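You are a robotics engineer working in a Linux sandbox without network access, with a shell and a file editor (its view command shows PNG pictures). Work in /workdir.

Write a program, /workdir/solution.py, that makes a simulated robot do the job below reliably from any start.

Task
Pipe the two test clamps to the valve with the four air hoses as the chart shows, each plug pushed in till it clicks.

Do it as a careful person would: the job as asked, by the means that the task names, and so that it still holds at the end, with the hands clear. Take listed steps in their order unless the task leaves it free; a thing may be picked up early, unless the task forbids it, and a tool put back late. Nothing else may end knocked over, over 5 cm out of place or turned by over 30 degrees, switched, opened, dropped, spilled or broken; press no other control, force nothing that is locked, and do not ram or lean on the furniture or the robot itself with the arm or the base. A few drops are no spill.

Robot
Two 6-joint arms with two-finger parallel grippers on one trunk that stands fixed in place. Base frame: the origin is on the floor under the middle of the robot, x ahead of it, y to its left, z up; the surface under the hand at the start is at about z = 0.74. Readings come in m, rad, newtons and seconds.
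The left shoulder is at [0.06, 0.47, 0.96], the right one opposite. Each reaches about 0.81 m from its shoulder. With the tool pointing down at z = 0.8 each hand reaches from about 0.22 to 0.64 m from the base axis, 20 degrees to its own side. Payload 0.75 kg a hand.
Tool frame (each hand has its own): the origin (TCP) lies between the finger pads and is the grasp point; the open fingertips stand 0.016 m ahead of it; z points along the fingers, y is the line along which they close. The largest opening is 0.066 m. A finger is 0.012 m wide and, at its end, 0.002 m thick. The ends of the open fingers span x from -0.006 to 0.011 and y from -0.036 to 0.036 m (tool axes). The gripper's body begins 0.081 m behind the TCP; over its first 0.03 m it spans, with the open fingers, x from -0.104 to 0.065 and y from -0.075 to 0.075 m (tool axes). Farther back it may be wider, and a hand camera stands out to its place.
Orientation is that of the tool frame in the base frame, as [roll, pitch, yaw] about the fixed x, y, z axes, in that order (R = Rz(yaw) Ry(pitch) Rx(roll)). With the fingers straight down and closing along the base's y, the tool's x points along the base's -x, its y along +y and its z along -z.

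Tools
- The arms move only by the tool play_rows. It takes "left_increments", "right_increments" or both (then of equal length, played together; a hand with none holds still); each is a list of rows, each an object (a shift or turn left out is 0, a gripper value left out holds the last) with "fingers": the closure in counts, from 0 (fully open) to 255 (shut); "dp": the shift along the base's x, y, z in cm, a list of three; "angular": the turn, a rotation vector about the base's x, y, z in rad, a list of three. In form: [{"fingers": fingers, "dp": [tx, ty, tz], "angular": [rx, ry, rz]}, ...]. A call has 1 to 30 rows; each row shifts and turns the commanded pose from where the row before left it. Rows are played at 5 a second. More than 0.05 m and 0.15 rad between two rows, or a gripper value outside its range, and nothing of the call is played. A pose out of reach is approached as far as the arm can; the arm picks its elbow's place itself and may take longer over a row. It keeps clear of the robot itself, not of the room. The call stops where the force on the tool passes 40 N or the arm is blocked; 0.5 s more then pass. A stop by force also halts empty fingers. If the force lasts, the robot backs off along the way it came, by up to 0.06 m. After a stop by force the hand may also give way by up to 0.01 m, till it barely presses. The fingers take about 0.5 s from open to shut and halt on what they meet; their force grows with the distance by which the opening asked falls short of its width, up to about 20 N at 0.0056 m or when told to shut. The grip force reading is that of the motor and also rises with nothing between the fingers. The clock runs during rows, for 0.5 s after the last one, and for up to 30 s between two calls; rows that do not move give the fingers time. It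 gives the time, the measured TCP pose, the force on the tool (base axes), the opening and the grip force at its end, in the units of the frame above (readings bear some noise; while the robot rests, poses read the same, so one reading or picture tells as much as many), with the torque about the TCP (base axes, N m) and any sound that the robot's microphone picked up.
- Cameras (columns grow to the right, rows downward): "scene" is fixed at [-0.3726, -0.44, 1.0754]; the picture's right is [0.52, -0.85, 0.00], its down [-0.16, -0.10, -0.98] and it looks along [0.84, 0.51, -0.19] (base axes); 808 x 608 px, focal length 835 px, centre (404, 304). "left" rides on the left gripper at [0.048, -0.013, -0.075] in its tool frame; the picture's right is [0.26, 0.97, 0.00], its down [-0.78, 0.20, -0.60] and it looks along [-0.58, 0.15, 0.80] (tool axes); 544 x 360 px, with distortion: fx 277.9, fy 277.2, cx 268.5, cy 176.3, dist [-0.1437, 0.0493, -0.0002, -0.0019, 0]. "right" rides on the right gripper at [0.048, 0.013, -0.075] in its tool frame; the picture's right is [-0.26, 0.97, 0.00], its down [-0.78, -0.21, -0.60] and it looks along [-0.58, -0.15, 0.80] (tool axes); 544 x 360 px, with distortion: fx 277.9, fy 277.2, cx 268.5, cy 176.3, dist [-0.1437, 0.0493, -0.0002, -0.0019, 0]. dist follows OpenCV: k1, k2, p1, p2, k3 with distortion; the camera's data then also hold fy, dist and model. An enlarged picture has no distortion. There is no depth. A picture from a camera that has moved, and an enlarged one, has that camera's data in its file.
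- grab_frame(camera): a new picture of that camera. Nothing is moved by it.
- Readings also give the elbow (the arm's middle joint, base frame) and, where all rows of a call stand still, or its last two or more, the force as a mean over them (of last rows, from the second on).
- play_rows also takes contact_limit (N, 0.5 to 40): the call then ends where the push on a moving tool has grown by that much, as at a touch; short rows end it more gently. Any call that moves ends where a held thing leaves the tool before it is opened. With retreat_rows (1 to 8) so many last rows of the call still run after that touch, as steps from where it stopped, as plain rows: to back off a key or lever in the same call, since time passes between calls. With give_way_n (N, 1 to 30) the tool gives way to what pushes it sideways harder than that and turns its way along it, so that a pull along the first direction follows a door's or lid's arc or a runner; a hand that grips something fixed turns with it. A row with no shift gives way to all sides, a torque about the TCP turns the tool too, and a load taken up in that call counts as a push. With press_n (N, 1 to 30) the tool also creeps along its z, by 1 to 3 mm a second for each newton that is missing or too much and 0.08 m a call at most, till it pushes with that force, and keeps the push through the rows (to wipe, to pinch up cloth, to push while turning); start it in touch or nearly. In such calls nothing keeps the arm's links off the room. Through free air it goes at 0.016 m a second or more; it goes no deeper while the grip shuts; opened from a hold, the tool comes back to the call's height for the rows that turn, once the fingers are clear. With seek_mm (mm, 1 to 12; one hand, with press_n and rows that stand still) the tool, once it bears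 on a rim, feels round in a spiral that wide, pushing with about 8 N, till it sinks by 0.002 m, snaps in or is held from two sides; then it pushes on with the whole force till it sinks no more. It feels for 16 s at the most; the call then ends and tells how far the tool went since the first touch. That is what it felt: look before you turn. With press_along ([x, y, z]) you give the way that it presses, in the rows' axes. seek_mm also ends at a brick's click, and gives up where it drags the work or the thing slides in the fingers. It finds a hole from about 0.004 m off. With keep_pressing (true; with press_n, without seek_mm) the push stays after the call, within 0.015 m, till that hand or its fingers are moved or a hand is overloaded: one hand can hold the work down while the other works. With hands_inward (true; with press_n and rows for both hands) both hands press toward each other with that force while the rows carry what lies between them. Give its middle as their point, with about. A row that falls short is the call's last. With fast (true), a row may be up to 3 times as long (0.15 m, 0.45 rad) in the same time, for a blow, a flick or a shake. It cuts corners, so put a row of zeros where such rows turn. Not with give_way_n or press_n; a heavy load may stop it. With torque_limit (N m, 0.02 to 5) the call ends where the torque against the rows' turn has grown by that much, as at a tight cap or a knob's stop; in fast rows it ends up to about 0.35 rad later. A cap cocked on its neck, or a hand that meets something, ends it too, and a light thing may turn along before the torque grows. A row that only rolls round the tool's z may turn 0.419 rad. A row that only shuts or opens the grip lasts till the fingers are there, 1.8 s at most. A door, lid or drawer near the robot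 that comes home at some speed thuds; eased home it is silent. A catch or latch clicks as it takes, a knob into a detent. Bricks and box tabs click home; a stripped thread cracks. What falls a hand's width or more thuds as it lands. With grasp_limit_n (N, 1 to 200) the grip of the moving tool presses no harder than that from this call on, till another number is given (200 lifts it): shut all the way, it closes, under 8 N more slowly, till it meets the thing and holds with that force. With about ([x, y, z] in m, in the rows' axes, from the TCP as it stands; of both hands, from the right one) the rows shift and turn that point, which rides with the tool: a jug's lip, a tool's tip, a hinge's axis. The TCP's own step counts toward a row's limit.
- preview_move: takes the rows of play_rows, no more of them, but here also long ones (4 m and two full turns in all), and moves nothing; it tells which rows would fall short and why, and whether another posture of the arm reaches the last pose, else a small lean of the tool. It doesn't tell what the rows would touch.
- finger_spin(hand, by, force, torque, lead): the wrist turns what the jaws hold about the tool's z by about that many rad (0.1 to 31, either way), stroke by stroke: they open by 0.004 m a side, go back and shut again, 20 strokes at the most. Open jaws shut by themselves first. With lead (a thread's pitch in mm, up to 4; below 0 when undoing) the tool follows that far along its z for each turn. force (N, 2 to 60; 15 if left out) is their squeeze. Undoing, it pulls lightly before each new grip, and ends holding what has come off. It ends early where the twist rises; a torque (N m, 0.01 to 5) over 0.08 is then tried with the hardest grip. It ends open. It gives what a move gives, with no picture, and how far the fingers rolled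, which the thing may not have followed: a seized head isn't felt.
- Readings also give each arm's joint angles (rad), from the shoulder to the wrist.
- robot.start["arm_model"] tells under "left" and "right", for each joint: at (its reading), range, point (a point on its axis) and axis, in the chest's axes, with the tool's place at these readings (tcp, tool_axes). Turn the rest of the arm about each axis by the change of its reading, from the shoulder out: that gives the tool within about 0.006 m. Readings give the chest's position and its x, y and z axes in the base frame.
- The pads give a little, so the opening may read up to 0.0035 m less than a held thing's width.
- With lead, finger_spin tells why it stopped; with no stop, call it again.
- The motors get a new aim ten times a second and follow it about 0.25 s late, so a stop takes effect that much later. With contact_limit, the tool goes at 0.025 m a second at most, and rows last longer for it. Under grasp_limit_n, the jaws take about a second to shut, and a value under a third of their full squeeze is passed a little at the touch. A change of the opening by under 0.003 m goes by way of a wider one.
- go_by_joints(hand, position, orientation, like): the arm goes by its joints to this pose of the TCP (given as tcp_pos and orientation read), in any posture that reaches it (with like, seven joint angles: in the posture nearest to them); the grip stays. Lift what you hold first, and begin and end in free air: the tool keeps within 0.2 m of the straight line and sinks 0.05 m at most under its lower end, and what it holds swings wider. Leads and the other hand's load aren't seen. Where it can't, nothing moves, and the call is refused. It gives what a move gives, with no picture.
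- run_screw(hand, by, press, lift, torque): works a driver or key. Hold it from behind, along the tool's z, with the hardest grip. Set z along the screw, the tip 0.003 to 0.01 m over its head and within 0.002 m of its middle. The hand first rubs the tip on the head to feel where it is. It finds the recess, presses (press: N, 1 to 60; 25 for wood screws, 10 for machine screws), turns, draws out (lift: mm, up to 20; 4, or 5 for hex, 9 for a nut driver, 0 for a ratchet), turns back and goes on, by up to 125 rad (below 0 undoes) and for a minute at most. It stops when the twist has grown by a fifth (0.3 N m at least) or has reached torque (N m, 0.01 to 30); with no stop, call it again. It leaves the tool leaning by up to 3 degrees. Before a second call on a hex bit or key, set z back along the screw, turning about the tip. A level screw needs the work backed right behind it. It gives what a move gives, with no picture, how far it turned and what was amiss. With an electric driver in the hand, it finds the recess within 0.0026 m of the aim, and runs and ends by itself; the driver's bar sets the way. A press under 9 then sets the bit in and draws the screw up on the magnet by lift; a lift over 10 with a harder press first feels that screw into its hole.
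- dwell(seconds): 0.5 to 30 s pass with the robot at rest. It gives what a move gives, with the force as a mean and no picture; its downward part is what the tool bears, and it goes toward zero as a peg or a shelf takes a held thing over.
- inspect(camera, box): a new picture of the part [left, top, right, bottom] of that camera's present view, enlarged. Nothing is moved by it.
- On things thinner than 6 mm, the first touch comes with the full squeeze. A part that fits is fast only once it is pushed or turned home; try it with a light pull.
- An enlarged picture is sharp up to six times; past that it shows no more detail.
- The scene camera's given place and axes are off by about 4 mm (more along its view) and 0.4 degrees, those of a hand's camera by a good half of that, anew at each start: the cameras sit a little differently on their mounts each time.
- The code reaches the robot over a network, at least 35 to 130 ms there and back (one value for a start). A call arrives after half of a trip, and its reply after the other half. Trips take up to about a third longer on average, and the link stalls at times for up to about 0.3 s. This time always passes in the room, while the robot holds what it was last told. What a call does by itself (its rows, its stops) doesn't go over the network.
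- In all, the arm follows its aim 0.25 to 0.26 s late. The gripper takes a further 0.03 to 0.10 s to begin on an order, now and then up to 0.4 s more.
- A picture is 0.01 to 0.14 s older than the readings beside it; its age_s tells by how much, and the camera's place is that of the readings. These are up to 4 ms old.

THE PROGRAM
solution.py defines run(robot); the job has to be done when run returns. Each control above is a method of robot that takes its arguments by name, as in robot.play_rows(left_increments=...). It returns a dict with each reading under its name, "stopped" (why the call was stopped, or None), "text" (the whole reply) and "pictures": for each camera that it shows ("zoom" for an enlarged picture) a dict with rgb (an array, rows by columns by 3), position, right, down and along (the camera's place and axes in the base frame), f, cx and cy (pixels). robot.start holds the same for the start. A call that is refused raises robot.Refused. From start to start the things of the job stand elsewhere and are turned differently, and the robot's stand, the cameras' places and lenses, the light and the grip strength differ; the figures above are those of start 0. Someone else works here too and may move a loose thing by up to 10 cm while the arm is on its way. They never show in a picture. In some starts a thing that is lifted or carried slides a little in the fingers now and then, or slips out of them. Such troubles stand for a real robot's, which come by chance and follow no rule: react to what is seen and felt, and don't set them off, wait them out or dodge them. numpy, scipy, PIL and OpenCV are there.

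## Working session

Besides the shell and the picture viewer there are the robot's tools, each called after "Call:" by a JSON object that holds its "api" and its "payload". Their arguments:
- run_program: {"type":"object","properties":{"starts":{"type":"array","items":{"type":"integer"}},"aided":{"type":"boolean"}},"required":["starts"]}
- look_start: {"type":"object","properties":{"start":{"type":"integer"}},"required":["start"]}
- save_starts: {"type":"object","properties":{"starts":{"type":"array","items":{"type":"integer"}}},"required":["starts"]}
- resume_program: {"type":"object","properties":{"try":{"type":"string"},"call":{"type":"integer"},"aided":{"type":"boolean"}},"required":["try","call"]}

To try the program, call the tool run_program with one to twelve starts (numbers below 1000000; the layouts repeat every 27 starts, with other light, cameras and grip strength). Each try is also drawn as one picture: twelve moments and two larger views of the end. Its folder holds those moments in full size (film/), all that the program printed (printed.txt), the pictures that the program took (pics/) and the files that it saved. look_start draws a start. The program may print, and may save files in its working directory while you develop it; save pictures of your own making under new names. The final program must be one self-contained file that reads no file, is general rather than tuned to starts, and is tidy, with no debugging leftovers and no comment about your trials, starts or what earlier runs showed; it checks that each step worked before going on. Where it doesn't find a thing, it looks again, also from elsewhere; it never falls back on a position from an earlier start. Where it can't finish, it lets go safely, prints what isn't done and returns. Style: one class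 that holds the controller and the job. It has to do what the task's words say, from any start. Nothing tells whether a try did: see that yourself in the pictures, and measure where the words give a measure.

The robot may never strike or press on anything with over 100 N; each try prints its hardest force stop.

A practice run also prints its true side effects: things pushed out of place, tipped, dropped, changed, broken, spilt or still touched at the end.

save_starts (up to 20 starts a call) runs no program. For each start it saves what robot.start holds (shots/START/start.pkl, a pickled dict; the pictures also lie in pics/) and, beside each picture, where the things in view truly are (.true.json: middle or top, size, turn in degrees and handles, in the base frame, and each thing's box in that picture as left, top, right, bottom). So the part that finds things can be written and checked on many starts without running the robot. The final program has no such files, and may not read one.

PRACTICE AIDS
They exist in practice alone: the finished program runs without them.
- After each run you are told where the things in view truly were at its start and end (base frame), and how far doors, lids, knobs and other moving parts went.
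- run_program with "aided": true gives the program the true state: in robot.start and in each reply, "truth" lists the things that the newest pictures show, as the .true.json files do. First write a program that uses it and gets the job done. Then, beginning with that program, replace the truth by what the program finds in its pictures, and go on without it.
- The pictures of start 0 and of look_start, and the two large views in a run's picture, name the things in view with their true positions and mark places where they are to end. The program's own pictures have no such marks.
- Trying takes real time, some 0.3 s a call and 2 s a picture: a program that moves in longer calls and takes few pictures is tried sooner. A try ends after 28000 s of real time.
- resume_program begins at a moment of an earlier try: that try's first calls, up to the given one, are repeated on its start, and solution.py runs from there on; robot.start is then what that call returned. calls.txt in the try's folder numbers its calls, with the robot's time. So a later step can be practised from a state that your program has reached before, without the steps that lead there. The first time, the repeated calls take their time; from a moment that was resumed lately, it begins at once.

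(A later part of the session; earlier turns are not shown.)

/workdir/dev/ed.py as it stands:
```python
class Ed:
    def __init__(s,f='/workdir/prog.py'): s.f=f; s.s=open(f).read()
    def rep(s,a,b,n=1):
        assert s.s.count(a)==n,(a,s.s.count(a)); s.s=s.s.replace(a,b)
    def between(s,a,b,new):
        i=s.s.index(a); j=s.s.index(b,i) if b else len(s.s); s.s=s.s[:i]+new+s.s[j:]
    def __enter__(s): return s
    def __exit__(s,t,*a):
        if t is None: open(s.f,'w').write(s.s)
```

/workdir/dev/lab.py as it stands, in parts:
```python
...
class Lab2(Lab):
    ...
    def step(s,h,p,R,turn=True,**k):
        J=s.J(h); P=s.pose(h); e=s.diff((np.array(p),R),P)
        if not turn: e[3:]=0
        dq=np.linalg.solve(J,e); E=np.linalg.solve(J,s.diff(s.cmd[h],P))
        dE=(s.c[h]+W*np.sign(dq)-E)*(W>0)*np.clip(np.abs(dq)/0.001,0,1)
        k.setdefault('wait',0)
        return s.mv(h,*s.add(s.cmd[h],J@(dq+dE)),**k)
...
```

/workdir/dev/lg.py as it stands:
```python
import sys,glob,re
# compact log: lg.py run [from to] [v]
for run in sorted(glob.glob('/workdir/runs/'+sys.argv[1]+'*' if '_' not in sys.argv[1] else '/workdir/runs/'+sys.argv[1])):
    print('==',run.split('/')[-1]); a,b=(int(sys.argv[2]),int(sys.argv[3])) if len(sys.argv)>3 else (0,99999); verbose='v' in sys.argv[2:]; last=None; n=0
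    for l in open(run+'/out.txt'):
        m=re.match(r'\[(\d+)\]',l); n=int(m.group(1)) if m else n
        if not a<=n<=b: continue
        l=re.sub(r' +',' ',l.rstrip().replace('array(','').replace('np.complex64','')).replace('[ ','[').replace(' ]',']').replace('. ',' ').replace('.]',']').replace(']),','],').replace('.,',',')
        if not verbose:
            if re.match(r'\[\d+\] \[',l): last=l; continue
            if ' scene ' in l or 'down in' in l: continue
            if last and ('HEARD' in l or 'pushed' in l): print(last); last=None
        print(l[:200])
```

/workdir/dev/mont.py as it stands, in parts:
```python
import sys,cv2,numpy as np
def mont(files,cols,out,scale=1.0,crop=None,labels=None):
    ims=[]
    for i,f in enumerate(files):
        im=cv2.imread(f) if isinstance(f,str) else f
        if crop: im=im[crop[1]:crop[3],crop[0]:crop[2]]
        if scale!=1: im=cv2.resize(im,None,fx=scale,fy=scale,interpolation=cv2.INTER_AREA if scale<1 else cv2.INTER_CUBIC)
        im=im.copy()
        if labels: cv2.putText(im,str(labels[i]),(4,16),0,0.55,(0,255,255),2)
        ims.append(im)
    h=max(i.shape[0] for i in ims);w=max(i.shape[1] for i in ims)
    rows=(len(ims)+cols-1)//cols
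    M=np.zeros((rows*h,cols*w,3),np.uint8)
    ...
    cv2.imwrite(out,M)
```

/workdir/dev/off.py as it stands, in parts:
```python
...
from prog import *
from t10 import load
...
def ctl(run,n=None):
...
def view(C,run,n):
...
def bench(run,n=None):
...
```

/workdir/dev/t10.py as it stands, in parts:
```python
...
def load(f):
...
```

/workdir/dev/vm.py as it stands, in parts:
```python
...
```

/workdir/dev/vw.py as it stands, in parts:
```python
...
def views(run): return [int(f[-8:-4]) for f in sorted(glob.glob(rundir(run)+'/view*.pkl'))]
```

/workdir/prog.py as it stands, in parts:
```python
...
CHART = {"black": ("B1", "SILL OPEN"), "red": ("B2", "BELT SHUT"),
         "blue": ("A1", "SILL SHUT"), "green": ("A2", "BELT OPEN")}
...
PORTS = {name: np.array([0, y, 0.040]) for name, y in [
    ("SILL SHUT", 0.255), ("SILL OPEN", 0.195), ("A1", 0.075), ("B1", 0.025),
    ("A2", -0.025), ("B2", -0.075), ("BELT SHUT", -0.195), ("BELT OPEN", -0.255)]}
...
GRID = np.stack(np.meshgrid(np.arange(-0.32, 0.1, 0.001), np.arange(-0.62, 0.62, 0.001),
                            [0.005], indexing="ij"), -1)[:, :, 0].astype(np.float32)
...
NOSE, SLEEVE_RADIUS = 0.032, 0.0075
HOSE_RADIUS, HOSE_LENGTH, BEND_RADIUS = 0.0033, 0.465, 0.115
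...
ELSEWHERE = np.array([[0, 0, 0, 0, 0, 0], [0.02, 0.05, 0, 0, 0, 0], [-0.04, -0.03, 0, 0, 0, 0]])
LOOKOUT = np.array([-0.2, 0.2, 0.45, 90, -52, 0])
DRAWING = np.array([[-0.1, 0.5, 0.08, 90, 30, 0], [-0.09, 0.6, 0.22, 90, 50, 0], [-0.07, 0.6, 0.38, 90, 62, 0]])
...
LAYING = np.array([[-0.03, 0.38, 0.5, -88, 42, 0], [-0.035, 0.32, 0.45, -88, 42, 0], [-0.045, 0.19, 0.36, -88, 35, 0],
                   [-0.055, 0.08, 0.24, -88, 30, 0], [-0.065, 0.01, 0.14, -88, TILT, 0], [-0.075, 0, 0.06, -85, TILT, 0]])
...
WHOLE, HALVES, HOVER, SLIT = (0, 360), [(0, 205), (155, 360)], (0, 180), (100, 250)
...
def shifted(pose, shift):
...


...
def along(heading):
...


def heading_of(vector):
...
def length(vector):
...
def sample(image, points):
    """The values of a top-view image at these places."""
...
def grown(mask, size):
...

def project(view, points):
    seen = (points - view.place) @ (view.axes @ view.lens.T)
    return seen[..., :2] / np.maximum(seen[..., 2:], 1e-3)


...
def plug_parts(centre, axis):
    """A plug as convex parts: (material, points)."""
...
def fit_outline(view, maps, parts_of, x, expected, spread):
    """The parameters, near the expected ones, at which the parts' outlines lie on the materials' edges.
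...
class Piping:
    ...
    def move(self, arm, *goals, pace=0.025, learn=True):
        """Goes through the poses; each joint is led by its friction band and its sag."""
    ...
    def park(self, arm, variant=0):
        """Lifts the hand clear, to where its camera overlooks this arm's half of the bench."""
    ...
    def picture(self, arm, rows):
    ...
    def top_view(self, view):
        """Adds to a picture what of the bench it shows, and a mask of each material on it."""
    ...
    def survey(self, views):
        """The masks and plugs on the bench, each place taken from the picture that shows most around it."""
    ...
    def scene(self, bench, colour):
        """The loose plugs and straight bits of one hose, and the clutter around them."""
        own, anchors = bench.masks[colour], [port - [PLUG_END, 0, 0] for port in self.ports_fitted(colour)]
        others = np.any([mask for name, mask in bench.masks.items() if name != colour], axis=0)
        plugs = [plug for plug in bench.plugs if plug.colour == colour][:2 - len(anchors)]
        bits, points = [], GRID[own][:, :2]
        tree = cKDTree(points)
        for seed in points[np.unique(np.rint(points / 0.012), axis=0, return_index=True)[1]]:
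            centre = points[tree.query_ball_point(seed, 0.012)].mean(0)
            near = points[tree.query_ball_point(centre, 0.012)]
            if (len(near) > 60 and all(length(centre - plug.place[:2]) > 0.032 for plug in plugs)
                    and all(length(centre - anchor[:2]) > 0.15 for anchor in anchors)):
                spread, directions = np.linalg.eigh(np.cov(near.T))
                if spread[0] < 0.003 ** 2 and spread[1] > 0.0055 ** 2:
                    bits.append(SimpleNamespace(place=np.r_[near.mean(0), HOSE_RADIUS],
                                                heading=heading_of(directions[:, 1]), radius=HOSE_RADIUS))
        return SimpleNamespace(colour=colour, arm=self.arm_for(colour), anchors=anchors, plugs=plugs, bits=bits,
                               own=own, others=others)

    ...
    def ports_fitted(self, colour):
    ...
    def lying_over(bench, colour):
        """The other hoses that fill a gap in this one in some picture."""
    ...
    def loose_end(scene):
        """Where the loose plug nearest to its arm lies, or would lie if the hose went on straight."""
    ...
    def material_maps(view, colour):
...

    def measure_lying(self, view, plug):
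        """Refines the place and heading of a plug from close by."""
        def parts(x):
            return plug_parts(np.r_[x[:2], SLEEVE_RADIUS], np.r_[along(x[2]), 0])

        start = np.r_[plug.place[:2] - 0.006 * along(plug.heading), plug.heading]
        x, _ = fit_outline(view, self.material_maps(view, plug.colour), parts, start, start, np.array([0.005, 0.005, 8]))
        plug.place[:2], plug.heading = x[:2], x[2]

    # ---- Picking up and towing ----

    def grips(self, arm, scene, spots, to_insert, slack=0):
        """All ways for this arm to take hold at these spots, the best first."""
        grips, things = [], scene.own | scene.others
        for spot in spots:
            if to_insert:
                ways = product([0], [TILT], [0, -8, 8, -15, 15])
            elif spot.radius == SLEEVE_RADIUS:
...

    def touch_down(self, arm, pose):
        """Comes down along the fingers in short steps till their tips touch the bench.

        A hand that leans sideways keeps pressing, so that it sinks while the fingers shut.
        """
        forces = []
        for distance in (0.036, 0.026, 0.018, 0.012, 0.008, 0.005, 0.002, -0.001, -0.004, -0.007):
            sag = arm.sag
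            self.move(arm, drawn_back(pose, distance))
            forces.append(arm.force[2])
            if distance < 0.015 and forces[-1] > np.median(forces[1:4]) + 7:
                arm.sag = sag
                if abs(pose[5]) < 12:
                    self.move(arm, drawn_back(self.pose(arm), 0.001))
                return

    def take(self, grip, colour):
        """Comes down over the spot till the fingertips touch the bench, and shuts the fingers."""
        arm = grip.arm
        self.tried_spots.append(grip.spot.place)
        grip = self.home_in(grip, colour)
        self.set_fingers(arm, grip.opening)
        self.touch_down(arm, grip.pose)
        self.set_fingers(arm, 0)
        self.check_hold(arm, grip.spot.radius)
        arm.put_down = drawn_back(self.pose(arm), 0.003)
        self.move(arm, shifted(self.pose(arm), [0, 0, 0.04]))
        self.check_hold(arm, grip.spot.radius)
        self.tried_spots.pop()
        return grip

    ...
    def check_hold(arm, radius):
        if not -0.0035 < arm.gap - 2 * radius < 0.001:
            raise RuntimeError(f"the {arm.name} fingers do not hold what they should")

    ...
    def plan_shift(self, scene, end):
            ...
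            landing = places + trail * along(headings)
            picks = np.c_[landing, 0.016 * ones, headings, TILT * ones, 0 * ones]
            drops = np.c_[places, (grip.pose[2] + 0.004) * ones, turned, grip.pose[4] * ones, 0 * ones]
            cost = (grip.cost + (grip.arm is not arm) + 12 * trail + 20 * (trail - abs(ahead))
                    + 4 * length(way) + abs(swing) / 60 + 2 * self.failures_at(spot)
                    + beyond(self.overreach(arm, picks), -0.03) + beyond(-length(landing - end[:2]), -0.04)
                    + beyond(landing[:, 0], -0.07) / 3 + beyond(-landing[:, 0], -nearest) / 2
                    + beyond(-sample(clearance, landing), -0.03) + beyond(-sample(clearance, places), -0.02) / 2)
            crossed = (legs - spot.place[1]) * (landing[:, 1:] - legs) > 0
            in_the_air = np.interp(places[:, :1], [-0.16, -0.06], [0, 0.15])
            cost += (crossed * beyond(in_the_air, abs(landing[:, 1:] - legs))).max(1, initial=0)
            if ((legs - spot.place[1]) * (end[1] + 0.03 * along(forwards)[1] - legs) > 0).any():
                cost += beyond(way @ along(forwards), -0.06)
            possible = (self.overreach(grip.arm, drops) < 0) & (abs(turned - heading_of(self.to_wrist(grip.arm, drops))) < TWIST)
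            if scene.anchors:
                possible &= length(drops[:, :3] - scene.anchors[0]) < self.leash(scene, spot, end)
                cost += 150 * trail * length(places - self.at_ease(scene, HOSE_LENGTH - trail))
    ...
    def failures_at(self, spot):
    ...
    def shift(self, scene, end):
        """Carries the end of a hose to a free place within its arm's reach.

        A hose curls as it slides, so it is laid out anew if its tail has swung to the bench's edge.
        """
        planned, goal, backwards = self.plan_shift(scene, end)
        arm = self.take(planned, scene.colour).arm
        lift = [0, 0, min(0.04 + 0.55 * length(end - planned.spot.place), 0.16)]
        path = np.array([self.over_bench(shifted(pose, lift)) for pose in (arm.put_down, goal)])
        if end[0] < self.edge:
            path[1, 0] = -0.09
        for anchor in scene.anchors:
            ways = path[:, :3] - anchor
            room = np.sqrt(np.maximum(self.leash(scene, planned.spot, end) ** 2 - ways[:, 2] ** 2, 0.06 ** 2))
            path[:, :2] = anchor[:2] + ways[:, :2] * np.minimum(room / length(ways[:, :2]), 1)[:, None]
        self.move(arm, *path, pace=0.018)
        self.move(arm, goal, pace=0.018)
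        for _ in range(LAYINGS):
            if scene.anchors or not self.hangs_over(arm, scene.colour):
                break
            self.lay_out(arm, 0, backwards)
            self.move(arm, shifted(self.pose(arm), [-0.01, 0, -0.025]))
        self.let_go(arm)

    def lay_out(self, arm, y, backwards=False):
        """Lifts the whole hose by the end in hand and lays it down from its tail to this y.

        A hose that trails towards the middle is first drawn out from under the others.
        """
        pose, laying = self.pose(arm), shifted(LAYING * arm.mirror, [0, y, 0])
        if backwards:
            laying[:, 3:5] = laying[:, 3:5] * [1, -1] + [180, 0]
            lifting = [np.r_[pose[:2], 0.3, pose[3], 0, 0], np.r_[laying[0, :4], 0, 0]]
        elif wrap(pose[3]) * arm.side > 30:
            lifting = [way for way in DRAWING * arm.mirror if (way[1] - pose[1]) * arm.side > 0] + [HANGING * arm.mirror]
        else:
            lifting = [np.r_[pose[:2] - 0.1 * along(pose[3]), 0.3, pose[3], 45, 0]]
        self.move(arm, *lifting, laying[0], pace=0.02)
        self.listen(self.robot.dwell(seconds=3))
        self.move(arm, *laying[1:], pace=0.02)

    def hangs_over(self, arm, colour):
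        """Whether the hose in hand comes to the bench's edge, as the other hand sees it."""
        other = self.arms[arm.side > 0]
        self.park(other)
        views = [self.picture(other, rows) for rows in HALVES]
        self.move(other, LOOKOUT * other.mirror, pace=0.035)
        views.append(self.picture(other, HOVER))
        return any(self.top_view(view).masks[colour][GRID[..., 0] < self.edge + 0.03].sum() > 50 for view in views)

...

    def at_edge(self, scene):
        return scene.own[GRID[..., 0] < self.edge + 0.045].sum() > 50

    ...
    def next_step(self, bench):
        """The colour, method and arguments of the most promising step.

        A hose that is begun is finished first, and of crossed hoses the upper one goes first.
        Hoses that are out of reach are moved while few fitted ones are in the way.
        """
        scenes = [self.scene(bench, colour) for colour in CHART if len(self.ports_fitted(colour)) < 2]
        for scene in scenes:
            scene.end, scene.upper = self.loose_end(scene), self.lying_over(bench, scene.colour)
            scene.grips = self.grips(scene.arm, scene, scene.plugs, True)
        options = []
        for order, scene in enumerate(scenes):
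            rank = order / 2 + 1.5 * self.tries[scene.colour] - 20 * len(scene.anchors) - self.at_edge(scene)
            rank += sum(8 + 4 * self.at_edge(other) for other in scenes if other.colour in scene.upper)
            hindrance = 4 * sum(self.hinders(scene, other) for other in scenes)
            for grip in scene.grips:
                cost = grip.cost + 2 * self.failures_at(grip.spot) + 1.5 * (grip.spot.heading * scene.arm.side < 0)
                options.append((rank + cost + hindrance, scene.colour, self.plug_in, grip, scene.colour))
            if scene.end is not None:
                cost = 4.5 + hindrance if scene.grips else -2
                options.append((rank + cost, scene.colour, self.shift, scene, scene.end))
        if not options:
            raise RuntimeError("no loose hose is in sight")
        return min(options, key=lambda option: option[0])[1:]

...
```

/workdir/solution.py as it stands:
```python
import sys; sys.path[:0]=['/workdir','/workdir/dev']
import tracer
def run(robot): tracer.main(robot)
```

View /workdir/tmp/p2.png

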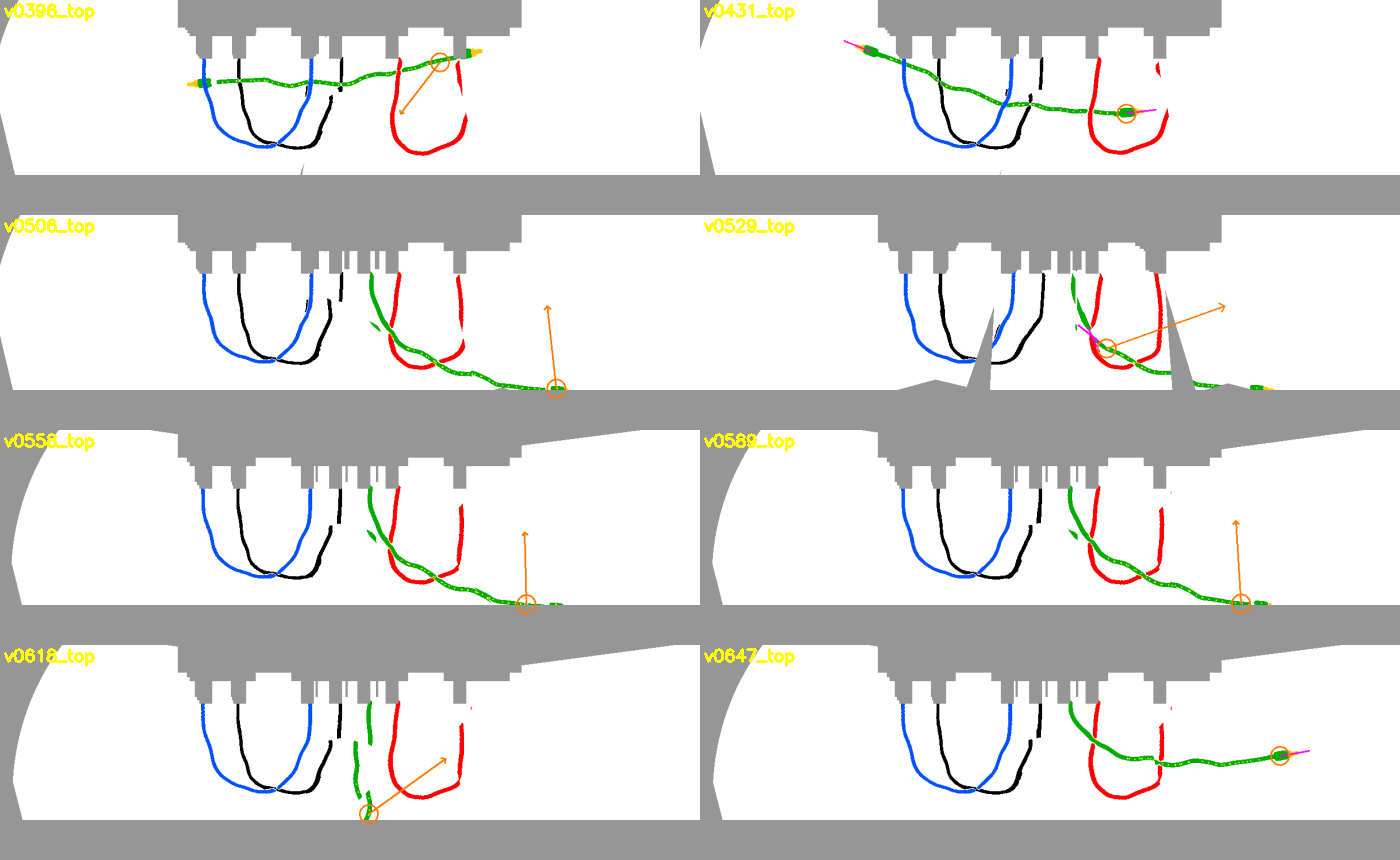

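View /workdir/tmp/p1.png

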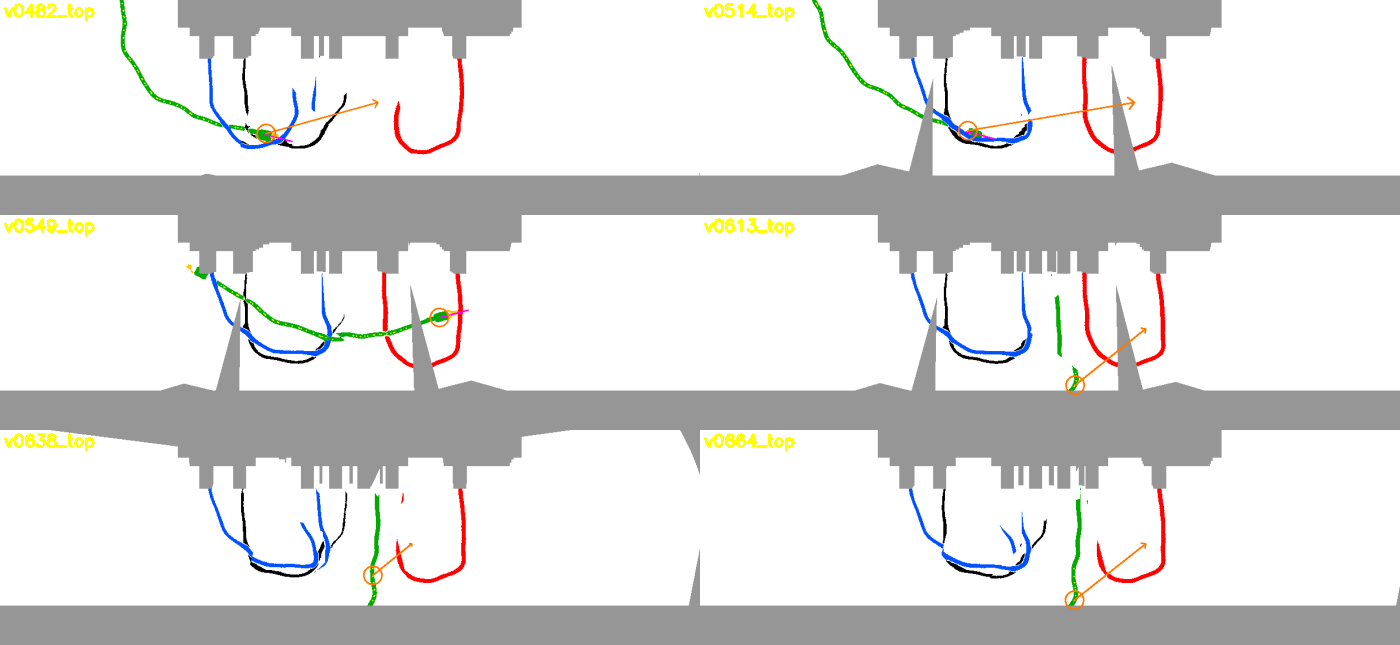

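```bash
cd /workdir; python3 dev/lg.py 060_start63 270 312 | cut -c1-150 | grep -v "under\|HEARD\|held\|push\| end \|ROUND\|take ";python3 dev/lg.py 060_start63 430 506 | cut -c1-150 | grep -v "under\|HEARD\|held\|push\| end \|ROUND\|take "; python3 dev/vm.py 060_start63 'v*top.png' '[4:10]' 2 700; cp tmp/p1.png tmp/p2.png; python3 dev/vm.py 060_start79 'v*top.png' '38,83,115,152,255,543,577,611,648,683' 2 700
```

```text
== 060_start63
[274] ATTEMPT shift ['blue']
[274] tow plan left r 0.0033 [-49.4 156.6 17.2 87.3 0 -10] open 16 cost 1.44 -> [-80 90 21.2 65 0 0] 0.8
[278] close [-50.9 152.6 17.2 89.7 0 -10] open 16 cost 1.44
[290] taken err [-1 3.4 0.3 0.1 0.1 -0.2] gap 4.7 grip 26.4
[296] HANGS
[297] STOPPED stopped in row 15 (left hand): the force on the tool passed its limit at 40 N (the readings are from after the stop); the commanded pose
[297] RECOVER RuntimeError('the left arm was stopped: stopped in row 15 (left hand): the force on the tool passed its limit at 40 N (the readings are 
[299] let go left [-50.8 157.4 18 90.4 0.2 -9.6] gap 4.7
[309] ATTEMPT plug_in ['blue', 'A1']
== 060_start63
[434] ATTEMPT shift ['green']
[434] tow plan right r 0.0033 [-37.7 -137 17.2 108 0 -10] open 16 cost 1.44 -> [-160 -110 21.2 90 0 0] 1.0
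[439] close [-43.1 -117.7 17.2 113.2 0 -10] open 16 cost 1.44
[441] close [-42.7 -118.2 17.2 115.3 0 -10] open 16 cost 1.44
[455] taken err [0.6 0.1 1.6 0.1 0.1 -0.1] gap 5.0 grip 27.5
[462] tail fine
[462] let go right [-162.3 -110.2 20.3 89.8 -0 1.2] gap 5.0
[473] ATTEMPT plug_in ['green', 'A2']
[477] close [-160.1 -177 17 -90.4 25 0] open 25 cost 0.0
[490] taken err [4 5.2 5.6 0.4 -1.2 1] gap 13.7 grip 26.7
[491] STOPPED stopped in row 10 (right hand): the force on the tool passed its limit at 44 N (the readings are from after the stop); the commanded pos
[491] RECOVER RuntimeError('the right arm was stopped: stopped in row 10 (right hand): the force on the tool passed its limit at 44 N (the readings ar
[493] let go right [-154 -174.5 22.4 -90.9 24.8 0.7] gap 13.7
[503] ATTEMPT plug_in ['green', 'A2']
```

View /workdir/tmp/p2.png

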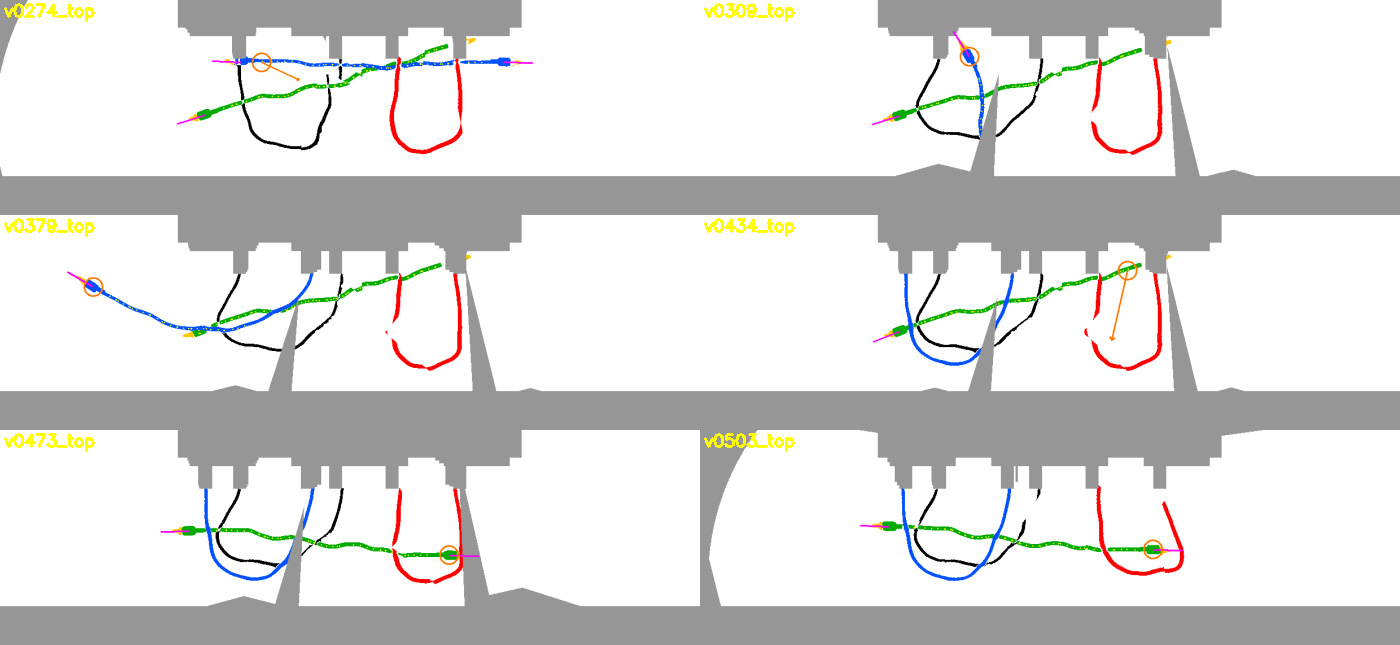

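View /workdir/tmp/p1.png

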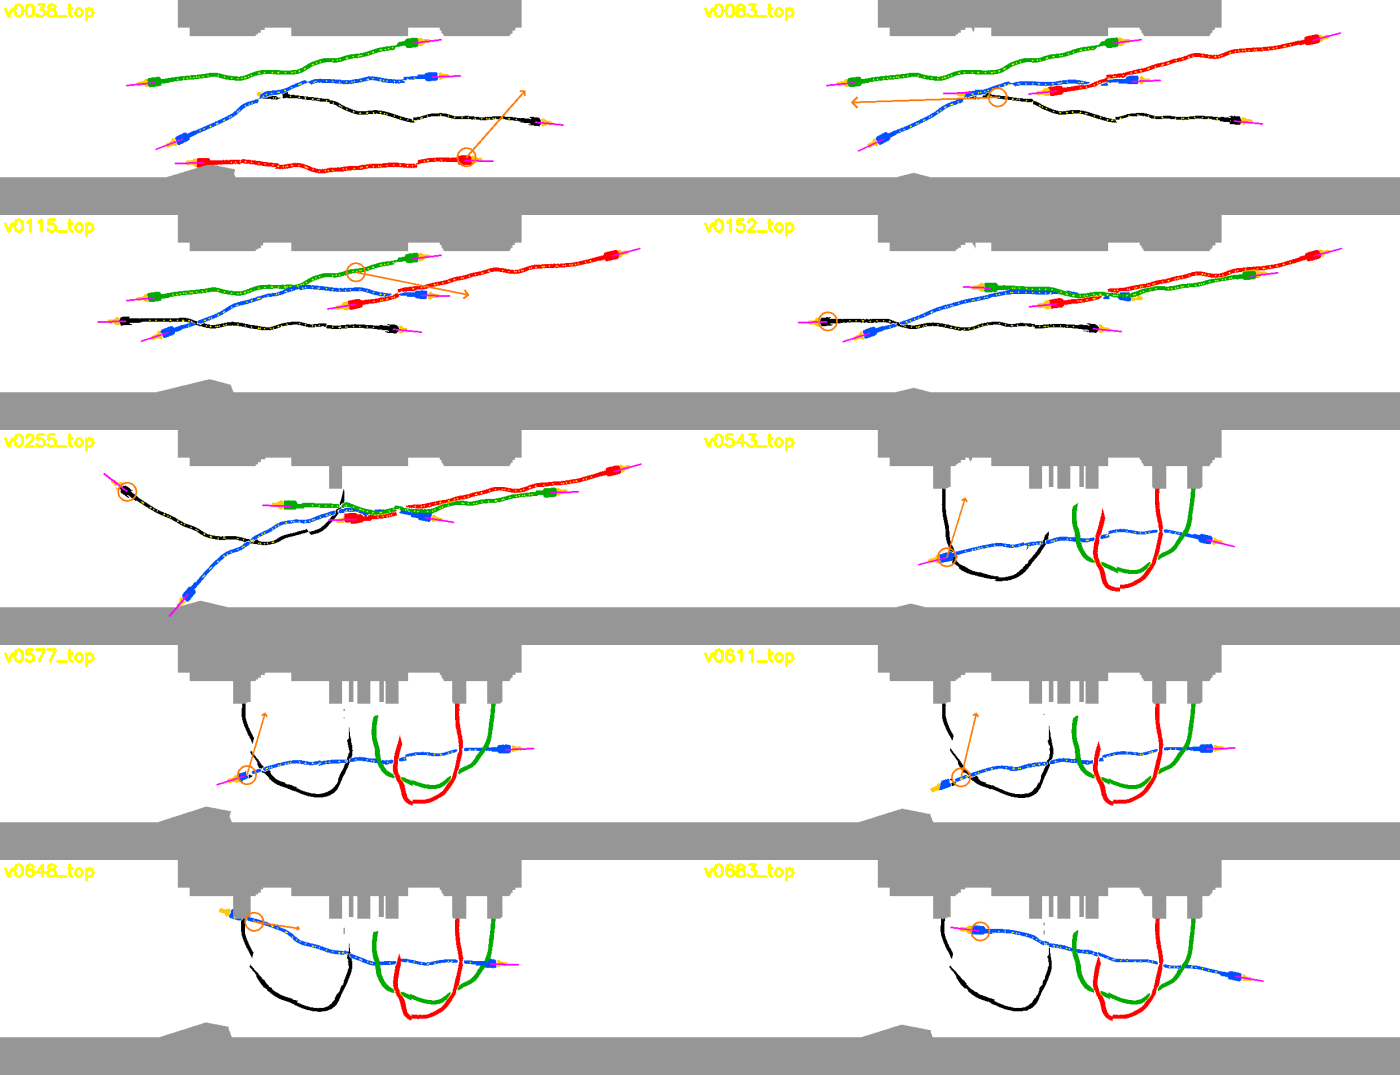

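```bash
cd /workdir; cat > dev/t24.py <<'E'
"""height of a lying plug from the close picture"""
from off import *
import os
from multiprocessing import Pool
def measure(C,view,plug):
    up=(view.place-plug.place)/(view.place-plug.place)[2]
    def parts(x):
        return plug_parts(np.r_[x[:2],SLEEVE_RADIUS]+x[3]*up,np.r_[along(x[2]),0])
    start=np.r_[plug.place[:2]-0.006*along(plug.heading),plug.heading,0]
    x,share=fit_outline(view,C.material_maps(view,plug.colour),parts,start,start,np.array([0.005,0.005,8,0.015]))
    return np.r_[x[:2],SLEEVE_RADIUS]+x[3]*up,x[2],share
def one(a):
    run,n=a; C=ctl(run,n); v=view(C,run,n); d=pickle.load(open(f'runs/{run}/view{n:04d}.pkl','rb')); out=[]
    B=C.survey([v])
    for p in B.plugs:
        if length(p.place[:2]-(v.tcp+0.06*v.tool[:,2])[:2])>0.04: continue
        ts=[np.array(t['centre']) for t in d['truth'] if t['name']==p.colour+' hose plug']
        if not ts: continue
        t=min(ts,key=lambda t:length((t-C.origin)@C.frame-p.place))
        place,h,share=measure(C,v,p); out.append((run,n,p.colour,round((t[2]-.74)*1000,1),round(place[2]*1000,1),round(share,2),round((v.place[2])*1000)))
    return out
if __name__=='__main__':
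    jobs=[(f.split('/')[1],int(f[-13:-9])) for pat in sys.argv[1:] for f in sorted(glob.glob(f'runs/{pat}*/v*_near.jpg'))]
    with Pool(8) as P: R=sum(P.map(one,jobs),[])
    pickle.dump(R,open('tmp/t24.pkl','wb'))
    for c in CHART:
        e=np.array([r[4]-r[3] for r in R if r[2]==c and r[3]<10]); print(c,len(e),'err pct',np.percentile(e,[0,5,25,50,75,95,100]))
    for r in R:
        if r[3]>=10 or abs(r[4]-r[3])>8: print(r)
E
nproc; time python3 dev/t24.py 060 052_start0
```

```text
2
black 28 err pct [-9.  -8.5 -6.  -4.8 -3.4 -2.8 -2. ]
red 26 err pct [-0.3 -0.1  0.4  1.5  2.7  3.4  3.5]
blue 31 err pct [-5.1 -3.5 -2.1 -1.4 -0.7  0.8  1.1]
green 26 err pct [-27.9  -1.3  -0.4   0.4   1.6   2.8   3.3]
('060_start69', 374, 'black', np.float64(8.0), np.float64(-0.8), np.float64(0.65), 108)
('060_start71', 406, 'green', np.float64(14.0), np.float64(14.6), np.float64(0.51), 110)
('060_start76', 352, 'red', np.float64(22.0), np.float64(24.3), np.float64(0.38), 147)
('060_start76', 354, 'red', np.float64(22.0), np.float64(23.9), np.float64(0.42), 150)
('060_start76', 381, 'red', np.float64(22.0), np.float64(24.0), np.float64(0.38), 147)
('060_start76', 411, 'red', np.float64(23.0), np.float64(2.7), np.float64(0.17), 118)
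('060_start76', 438, 'red', np.float64(16.0), np.float64(17.7), np.float64(0.34), 148)
('060_start80', 178, 'black', np.float64(8.0), np.float64(-1.0), np.float64(0.18), 142)
('060_start80', 519, 'green', np.float64(8.0), np.float64(-19.9), np.float64(0.17), 110)
('052_start0', 298, 'green', np.float64(26.0), np.float64(24.6), np.float64(0.52), 107)
('052_start0', 300, 'green', np.float64(26.0), np.float64(23.9), np.float64(0.56), 110)
('052_start0', 325, 'green', np.float64(26.0), np.float64(24.2), np.float64(0.53), 108)
('052_start0', 327, 'green', np.float64(26.0), np.float64(23.4), np.float64(0.52), 109)
('052_start0', 352, 'green', np.float64(27.0), np.float64(25.4), np.float64(0.53), 106)
('052_start0', 354, 'green', np.float64(27.0), np.float64(24.1), np.float64(0.52), 109)
('052_start0', 490, 'green', np.float64(31.0), np.float64(22.3), np.float64(0.05), 138)
('052_start0', 523, 'green', np.float64(31.0), np.float64(31.2), np.float64(0.59), 128)
real	0m38.147s
user	1m11.398s
sys	0m2.329s
```

```bash
cd /workdir; grep -h "HANGS" -B1 runs/060_start79/out.txt | grep -o "^\[[0-9]*\] *HANGS\|('black'[^)]*)" | tr '\n' ' '; cat > dev/t25.py <<'E'
from off import *
from mont import mont
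run,n,colour=sys.argv[1],int(sys.argv[2]),sys.argv[3]; C=ctl(run,n); ims=[]
ns=sorted(int(f[-8:-4]) for f in glob.glob(f'runs/{run}/view*.pkl')); ns=[k for k in ns if k<=n][-3:]
for k in ns:
    v=C.top_view(view(C,run,k)); m=v.masks[colour]; e=m&(GRID[...,0]<C.edge+.03); print(k,e.sum(),C.edge,GRID[e].mean(0)*1000 if e.any() else '')
    im=np.ascontiguousarray(pickle.load(open(f'runs/{run}/view{k:04d}.pkl','rb'))['rgb'][...,::-1])
    for p in project(v,GRID[m][::7]): cv2.circle(im,(int(p[0]),int(p[1])),1,(255,0,255),-1)
    ims.append(cv2.resize(im,(544,360)))
mont(ims,3,'tmp/p1.png',.85)
E
python3 dev/t25.py 060_start79 $(grep HANGS runs/060_start79/out.txt | sed -n 2p | grep -o "[0-9]\+") black
```

```text
[59]   HANGS ('black', -73, 23, 42, -82) ('black', -53, 495, 7, 88) [180]   HANGS ('black', -75, 22, 46, -81) ('black', -14, 490, 7, 81) [192]   HANGS ('black', -75, 21, 47, -81) ('black', -1, 486, 7, 79) [204]   HANGS ('black', -76, 20, 46, -81) ('black', 15, 483, 7, 76) [216]   HANGS 177 538 -0.254 [-235.6  146.7    5. ]
178 0 -0.254 
180 0 -0.254 
```

View /workdir/tmp/p1.png

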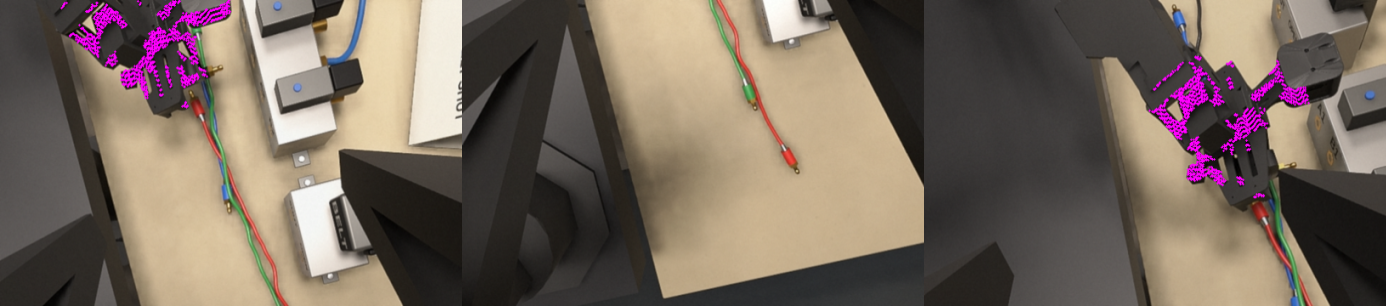

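```bash
cd /workdir/dev; cat > e58.py <<'E'
from ed import Ed
with Ed() as e:
    e.rep('LOOKOUT = np.array([-0.2, 0.2, 0.45, 90, -52, 0])','LOOKOUTS = np.array([[-0.27, 0.24, 0.45, 90, -20, 0], [-0.27, 0.2, 0.45, 90, -52, 0]])')
    e.between('''        other = self.arms[arm.side > 0]
        self.park(other)''','''        return any(self.top_view(view).masks[colour][GRID''','''        other, views = self.arms[arm.side > 0], []
        for pose, rows in zip(LOOKOUTS, (WHOLE, HOVER)):
            self.move(other, pose * other.mirror, pace=0.035)
            views.append(self.picture(other, rows))
''')
    e.between('    def measure_lying','    # ---- Picking up','''    def measure_lying(self, view, plug):
        """Refines the place and heading of a plug from close by; its size tells whether it rests above the bench."""
        def centre(x):
            return np.r_[x[:2], SLEEVE_RADIUS] + x[3] * upwards / upwards[2]

        def parts(x):
            return plug_parts(centre(x), np.r_[along(x[2]), 0])

        upwards, maps = view.place - plug.place, self.material_maps(view, plug.colour)
        start = np.r_[plug.place[:2] - 0.006 * along(plug.heading), plug.heading, 0]
        for rise in (0.015, 1e-4):
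            x, found = fit_outline(view, maps, parts, start, start, np.array([0.005, 0.005, 8, rise]))
            if x[3] > 0.006 and found > 0.25:
                break
        plug.place, plug.heading = centre(x), x[2]

''')
    e.rep('''        for distance in (0.036, 0.026, 0.018, 0.012, 0.008, 0.005, 0.002, -0.001, -0.004, -0.007):
''','''        for distance in [0.036, 0.026, 0.018, 0.012, 0.008, 0.005, 0.002, -0.001] + [-0.004, -0.007] * on_bench:
''')
    e.rep('def touch_down(self, arm, pose):','def touch_down(self, arm, pose, on_bench):')
    e.rep('self.touch_down(arm, grip.pose)','self.touch_down(arm, grip.pose, bool(grip.spot.place[2] < 0.01))')
    e.rep('''        self.move(arm, shifted(self.pose(arm), [0, 0, 0.04]))
        self.check_hold''','''        clear = shifted(self.pose(arm), np.r_[-grip.spot.covered * along(grip.spot.heading), 0])
        self.move(arm, shifted(clear, [0, 0, 0.008]), shifted(clear, [0, 0, 0.04]))
        self.check_hold''')
    e.rep('''        if not -0.0035 < arm.gap - 2 * radius < 0.001:''','''        if not -0.0045 < arm.gap - 2 * radius < 0.001:''')
    e.rep('''        bits, points = [], GRID[own][:, :2]
''','''        hoses, nose = np.any([bench.masks[name] for name in CHART if name != colour], axis=0), np.arange(0.012, 0.04, 0.002)
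        for plug in plugs:
            crossed = sample(hoses & ~grown(bench.masks["brass"], 3), plug.place[:2] + nose[:, None] * along(plug.heading))
            plug.covered = (0.047 - nose[crossed]).max(initial=0)
        bits, points = [], GRID[own][:, :2]
''')
    e.rep('''heading=heading_of(directions[:, 1]), radius=HOSE_RADIUS))''','''heading=heading_of(directions[:, 1]), radius=HOSE_RADIUS, covered=0))''')
    e.rep('''        pose, laying = self.pose(arm), shifted(LAYING * arm.mirror, [0, y, 0])
''','''        pose, laying = self.pose(arm), shifted(LAYING * arm.mirror, [0, y, 0])
        pose[2] = max(pose[2], DRAWING[0, 2])
''')
    e.rep('self.move(arm, *lifting, laying[0], pace=0.02)','self.move(arm, pose, *lifting, laying[0], pace=0.02)')
    e.rep('self.lay_out(arm, 0, backwards)','self.lay_out(arm, 0 if arm is scene.arm else -0.1 * arm.side, backwards)')
    e.between('    def at_edge(self, scene)','        if not options:','''    def exposure(self, scene):
        """How close (0 to 1) a hose lies to the bench's edge."""
        x = np.sort(GRID[scene.own][:, 0])
        return np.interp(x[50] - self.edge, [0.04, 0.08], [1, 0]) if len(x) > 50 else 0

    @staticmethod
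    def hinders(scene, other):
        """Whether this hose, once fitted, is in the way of taking or moving the other one."""
        if other is scene or other.end is None or scene.anchors:
            return False
        if other.arm is scene.arm and not other.grips and scene.colour not in other.upper:
            return True
        return bool(under_loop(scene.colour, other.end))

    def next_step(self, bench):
        """The colour, method and arguments of the most promising step.

        A hose that is begun is finished first, then come those at the bench's edge, and of crossed
        hoses the upper one. Ends that are or will be out of reach are moved before loops cover them.
        """
        scenes = [self.scene(bench, colour) for colour in CHART if len(self.ports_fitted(colour)) < 2]
        for scene in scenes:
            scene.end, scene.upper = self.loose_end(scene), self.lying_over(bench, scene.colour)
            scene.grips, scene.exposure = self.grips(scene.arm, scene, scene.plugs, True), self.exposure(scene)
        options = []
        for order, scene in enumerate(scenes):
            rank = order / 2 + 1.5 * self.tries[scene.colour] - 40 * len(scene.anchors)
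            rank -= 10 * max(other.exposure for other in scenes if other is scene or scene.colour in other.upper)
            rank += 8 * sum(other.colour in scene.upper for other in scenes)
            hindrance = 7 * any(self.hinders(scene, other) for other in scenes)
            for grip in scene.grips:
                cost = grip.cost + 2 * self.failures_at(grip.spot) + 2.5 * (grip.spot.heading * scene.arm.side < 0)
                options.append((rank + cost + hindrance, scene.colour, self.plug_in, grip, scene.colour))
            if scene.end is not None:
                threatened = any(self.hinders(other, scene) for other in scenes)
                cost = 4.5 + hindrance * (not threatened) if scene.grips else -2
                options.append((rank + cost, scene.colour, self.shift, scene, scene.end))
''')
    e.rep('''def project(view, points):''','''def under_loop(colour, places):
    """Whether the fitted hose of this colour covers plugs at these places that point away from the middle."""
    legs = np.array([PORTS[name][1] for name in CHART[colour]])
    ahead = (legs - places[..., 1:2]) * np.sign(legs)
    return (abs(ahead - 0.01) < 0.05).any(-1) | (ahead.prod(-1) < 0) & (places[..., 0] < -0.15)


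def project(view, points):''')
    e.rep('''            crossed = (legs''','''            cost += 4 * sum(under_loop(colour, landing) for colour in CHART if colour != scene.colour)
            crossed = (legs''')
E
python3 e58.py; cd ..; cat dev/t15.py; ls runs | grep -c start
```

```text
from off import *
seen=set()
for run in sorted([r[5:] for r in glob.glob('runs/0[2-9]*') if glob.glob(r+'/v00[2-6]*_top.png') and glob.glob(r+'/view000*')],reverse=True):
    st=run.split('start')[1]
    if st in seen: continue
    try: C,vs=bench(run)
    except Exception as e: continue
    seen.add(st); old=C.edge; E=[]
    for f in sorted(glob.glob(f'runs/{run}/view00[0-3]*.pkl')):
        v=view(C,run,int(f[-8:-4]))
        if v.lens[0,0]<300 and v.tcp[2]>.42: C.edge=-.3; E.append(round(float(C.find_edge(v)),3))
    C.edge=max(E); B=C.survey(vs)
    r=C.next_step(B)
    print(run,round(float(old),3),E,[f'{a}<{b}' for a in CHART for b in C.lying_over(B,a)],[c for c in CHART if C.at_edge(C.scene(B,c))],r[0],r[1].__name__)
127
```

```bash
cd /workdir; ls; wc -l prog.py solution.py; cat dev/t15.py; cat dev/t19.py; ls src
```

```text
__pycache__
dev
pics
prog.py
runs
shots
solution.py
src
start0
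tmp
 1199 prog.py
    3 solution.py
 1202 total
from off import *
seen=set()
for run in sorted([r[5:] for r in glob.glob('runs/0[2-9]*') if glob.glob(r+'/v00[2-6]*_top.png') and glob.glob(r+'/view000*')],reverse=True):
    st=run.split('start')[1]
    if st in seen: continue
    try: C,vs=bench(run)
    except Exception as e: continue
    seen.add(st); old=C.edge; E=[]
    for f in sorted(glob.glob(f'runs/{run}/view00[0-3]*.pkl')):
        v=view(C,run,int(f[-8:-4]))
        if v.lens[0,0]<300 and v.tcp[2]>.42: C.edge=-.3; E.append(round(float(C.find_edge(v)),3))
    C.edge=max(E); B=C.survey(vs)
    r=C.next_step(B)
    print(run,round(float(old),3),E,[f'{a}<{b}' for a in CHART for b in C.lying_over(B,a)],[c for c in CHART if C.at_edge(C.scene(B,c))],r[0],r[1].__name__)
from off import *
from mont import mont
BG={'blue':(255,80,0),'black':(0,0,0),'green':(0,170,0),'red':(0,0,255),'brass':(0,200,255)}
def px(p): return (int((p[1]-GRID[0,0,1])*1000),int((p[0]-GRID[0,0,0])*1000))
ims=[]
for a in sys.argv[1:]:
    run,_,n=a.partition(':'); C,vs=bench(run,int(n) if n else None); C.edge=-.25; B=C.survey(vs); r=C.next_step(B)
    im=np.full(GRID.shape,150,np.uint8); im[np.any([v.seen for v in vs],0)]=255
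    for k in B.masks: im[B.masks[k]]=BG[k]
    if r[1].__name__=='shift':
        g,goal=C.plan_shift(*r[2:])[:2]; print(a,r[0],'end',r[3]*1000,g.arm.name,g.pose*[1e3,1e3,1e3,1,1,1],round(g.cost,1),'->',goal*[1e3,1e3,1e3,1,1,1])
        cv2.arrowedLine(im,px(g.pose),px(goal),(0,120,255),2,tipLength=.05)
    else: g=r[2]; print(a,r[0],'plug_in',g.pose*[1e3,1e3,1e3,1,1,1],round(g.cost,1))
    cv2.circle(im,px(g.pose),16,(0,120,255),2); im=im[::-1,::-1][40:360,100:1140].copy(); cv2.putText(im,a,(5,25),0,.8,(0,255,255),2); ims.append(im)
mont(ims,2,'tmp/p1.png',.68)
__pycache__
core0.py
prog_017.py
prog_025.py
prog_034.py
prog_041.py
prog_053.py
stub.py
```

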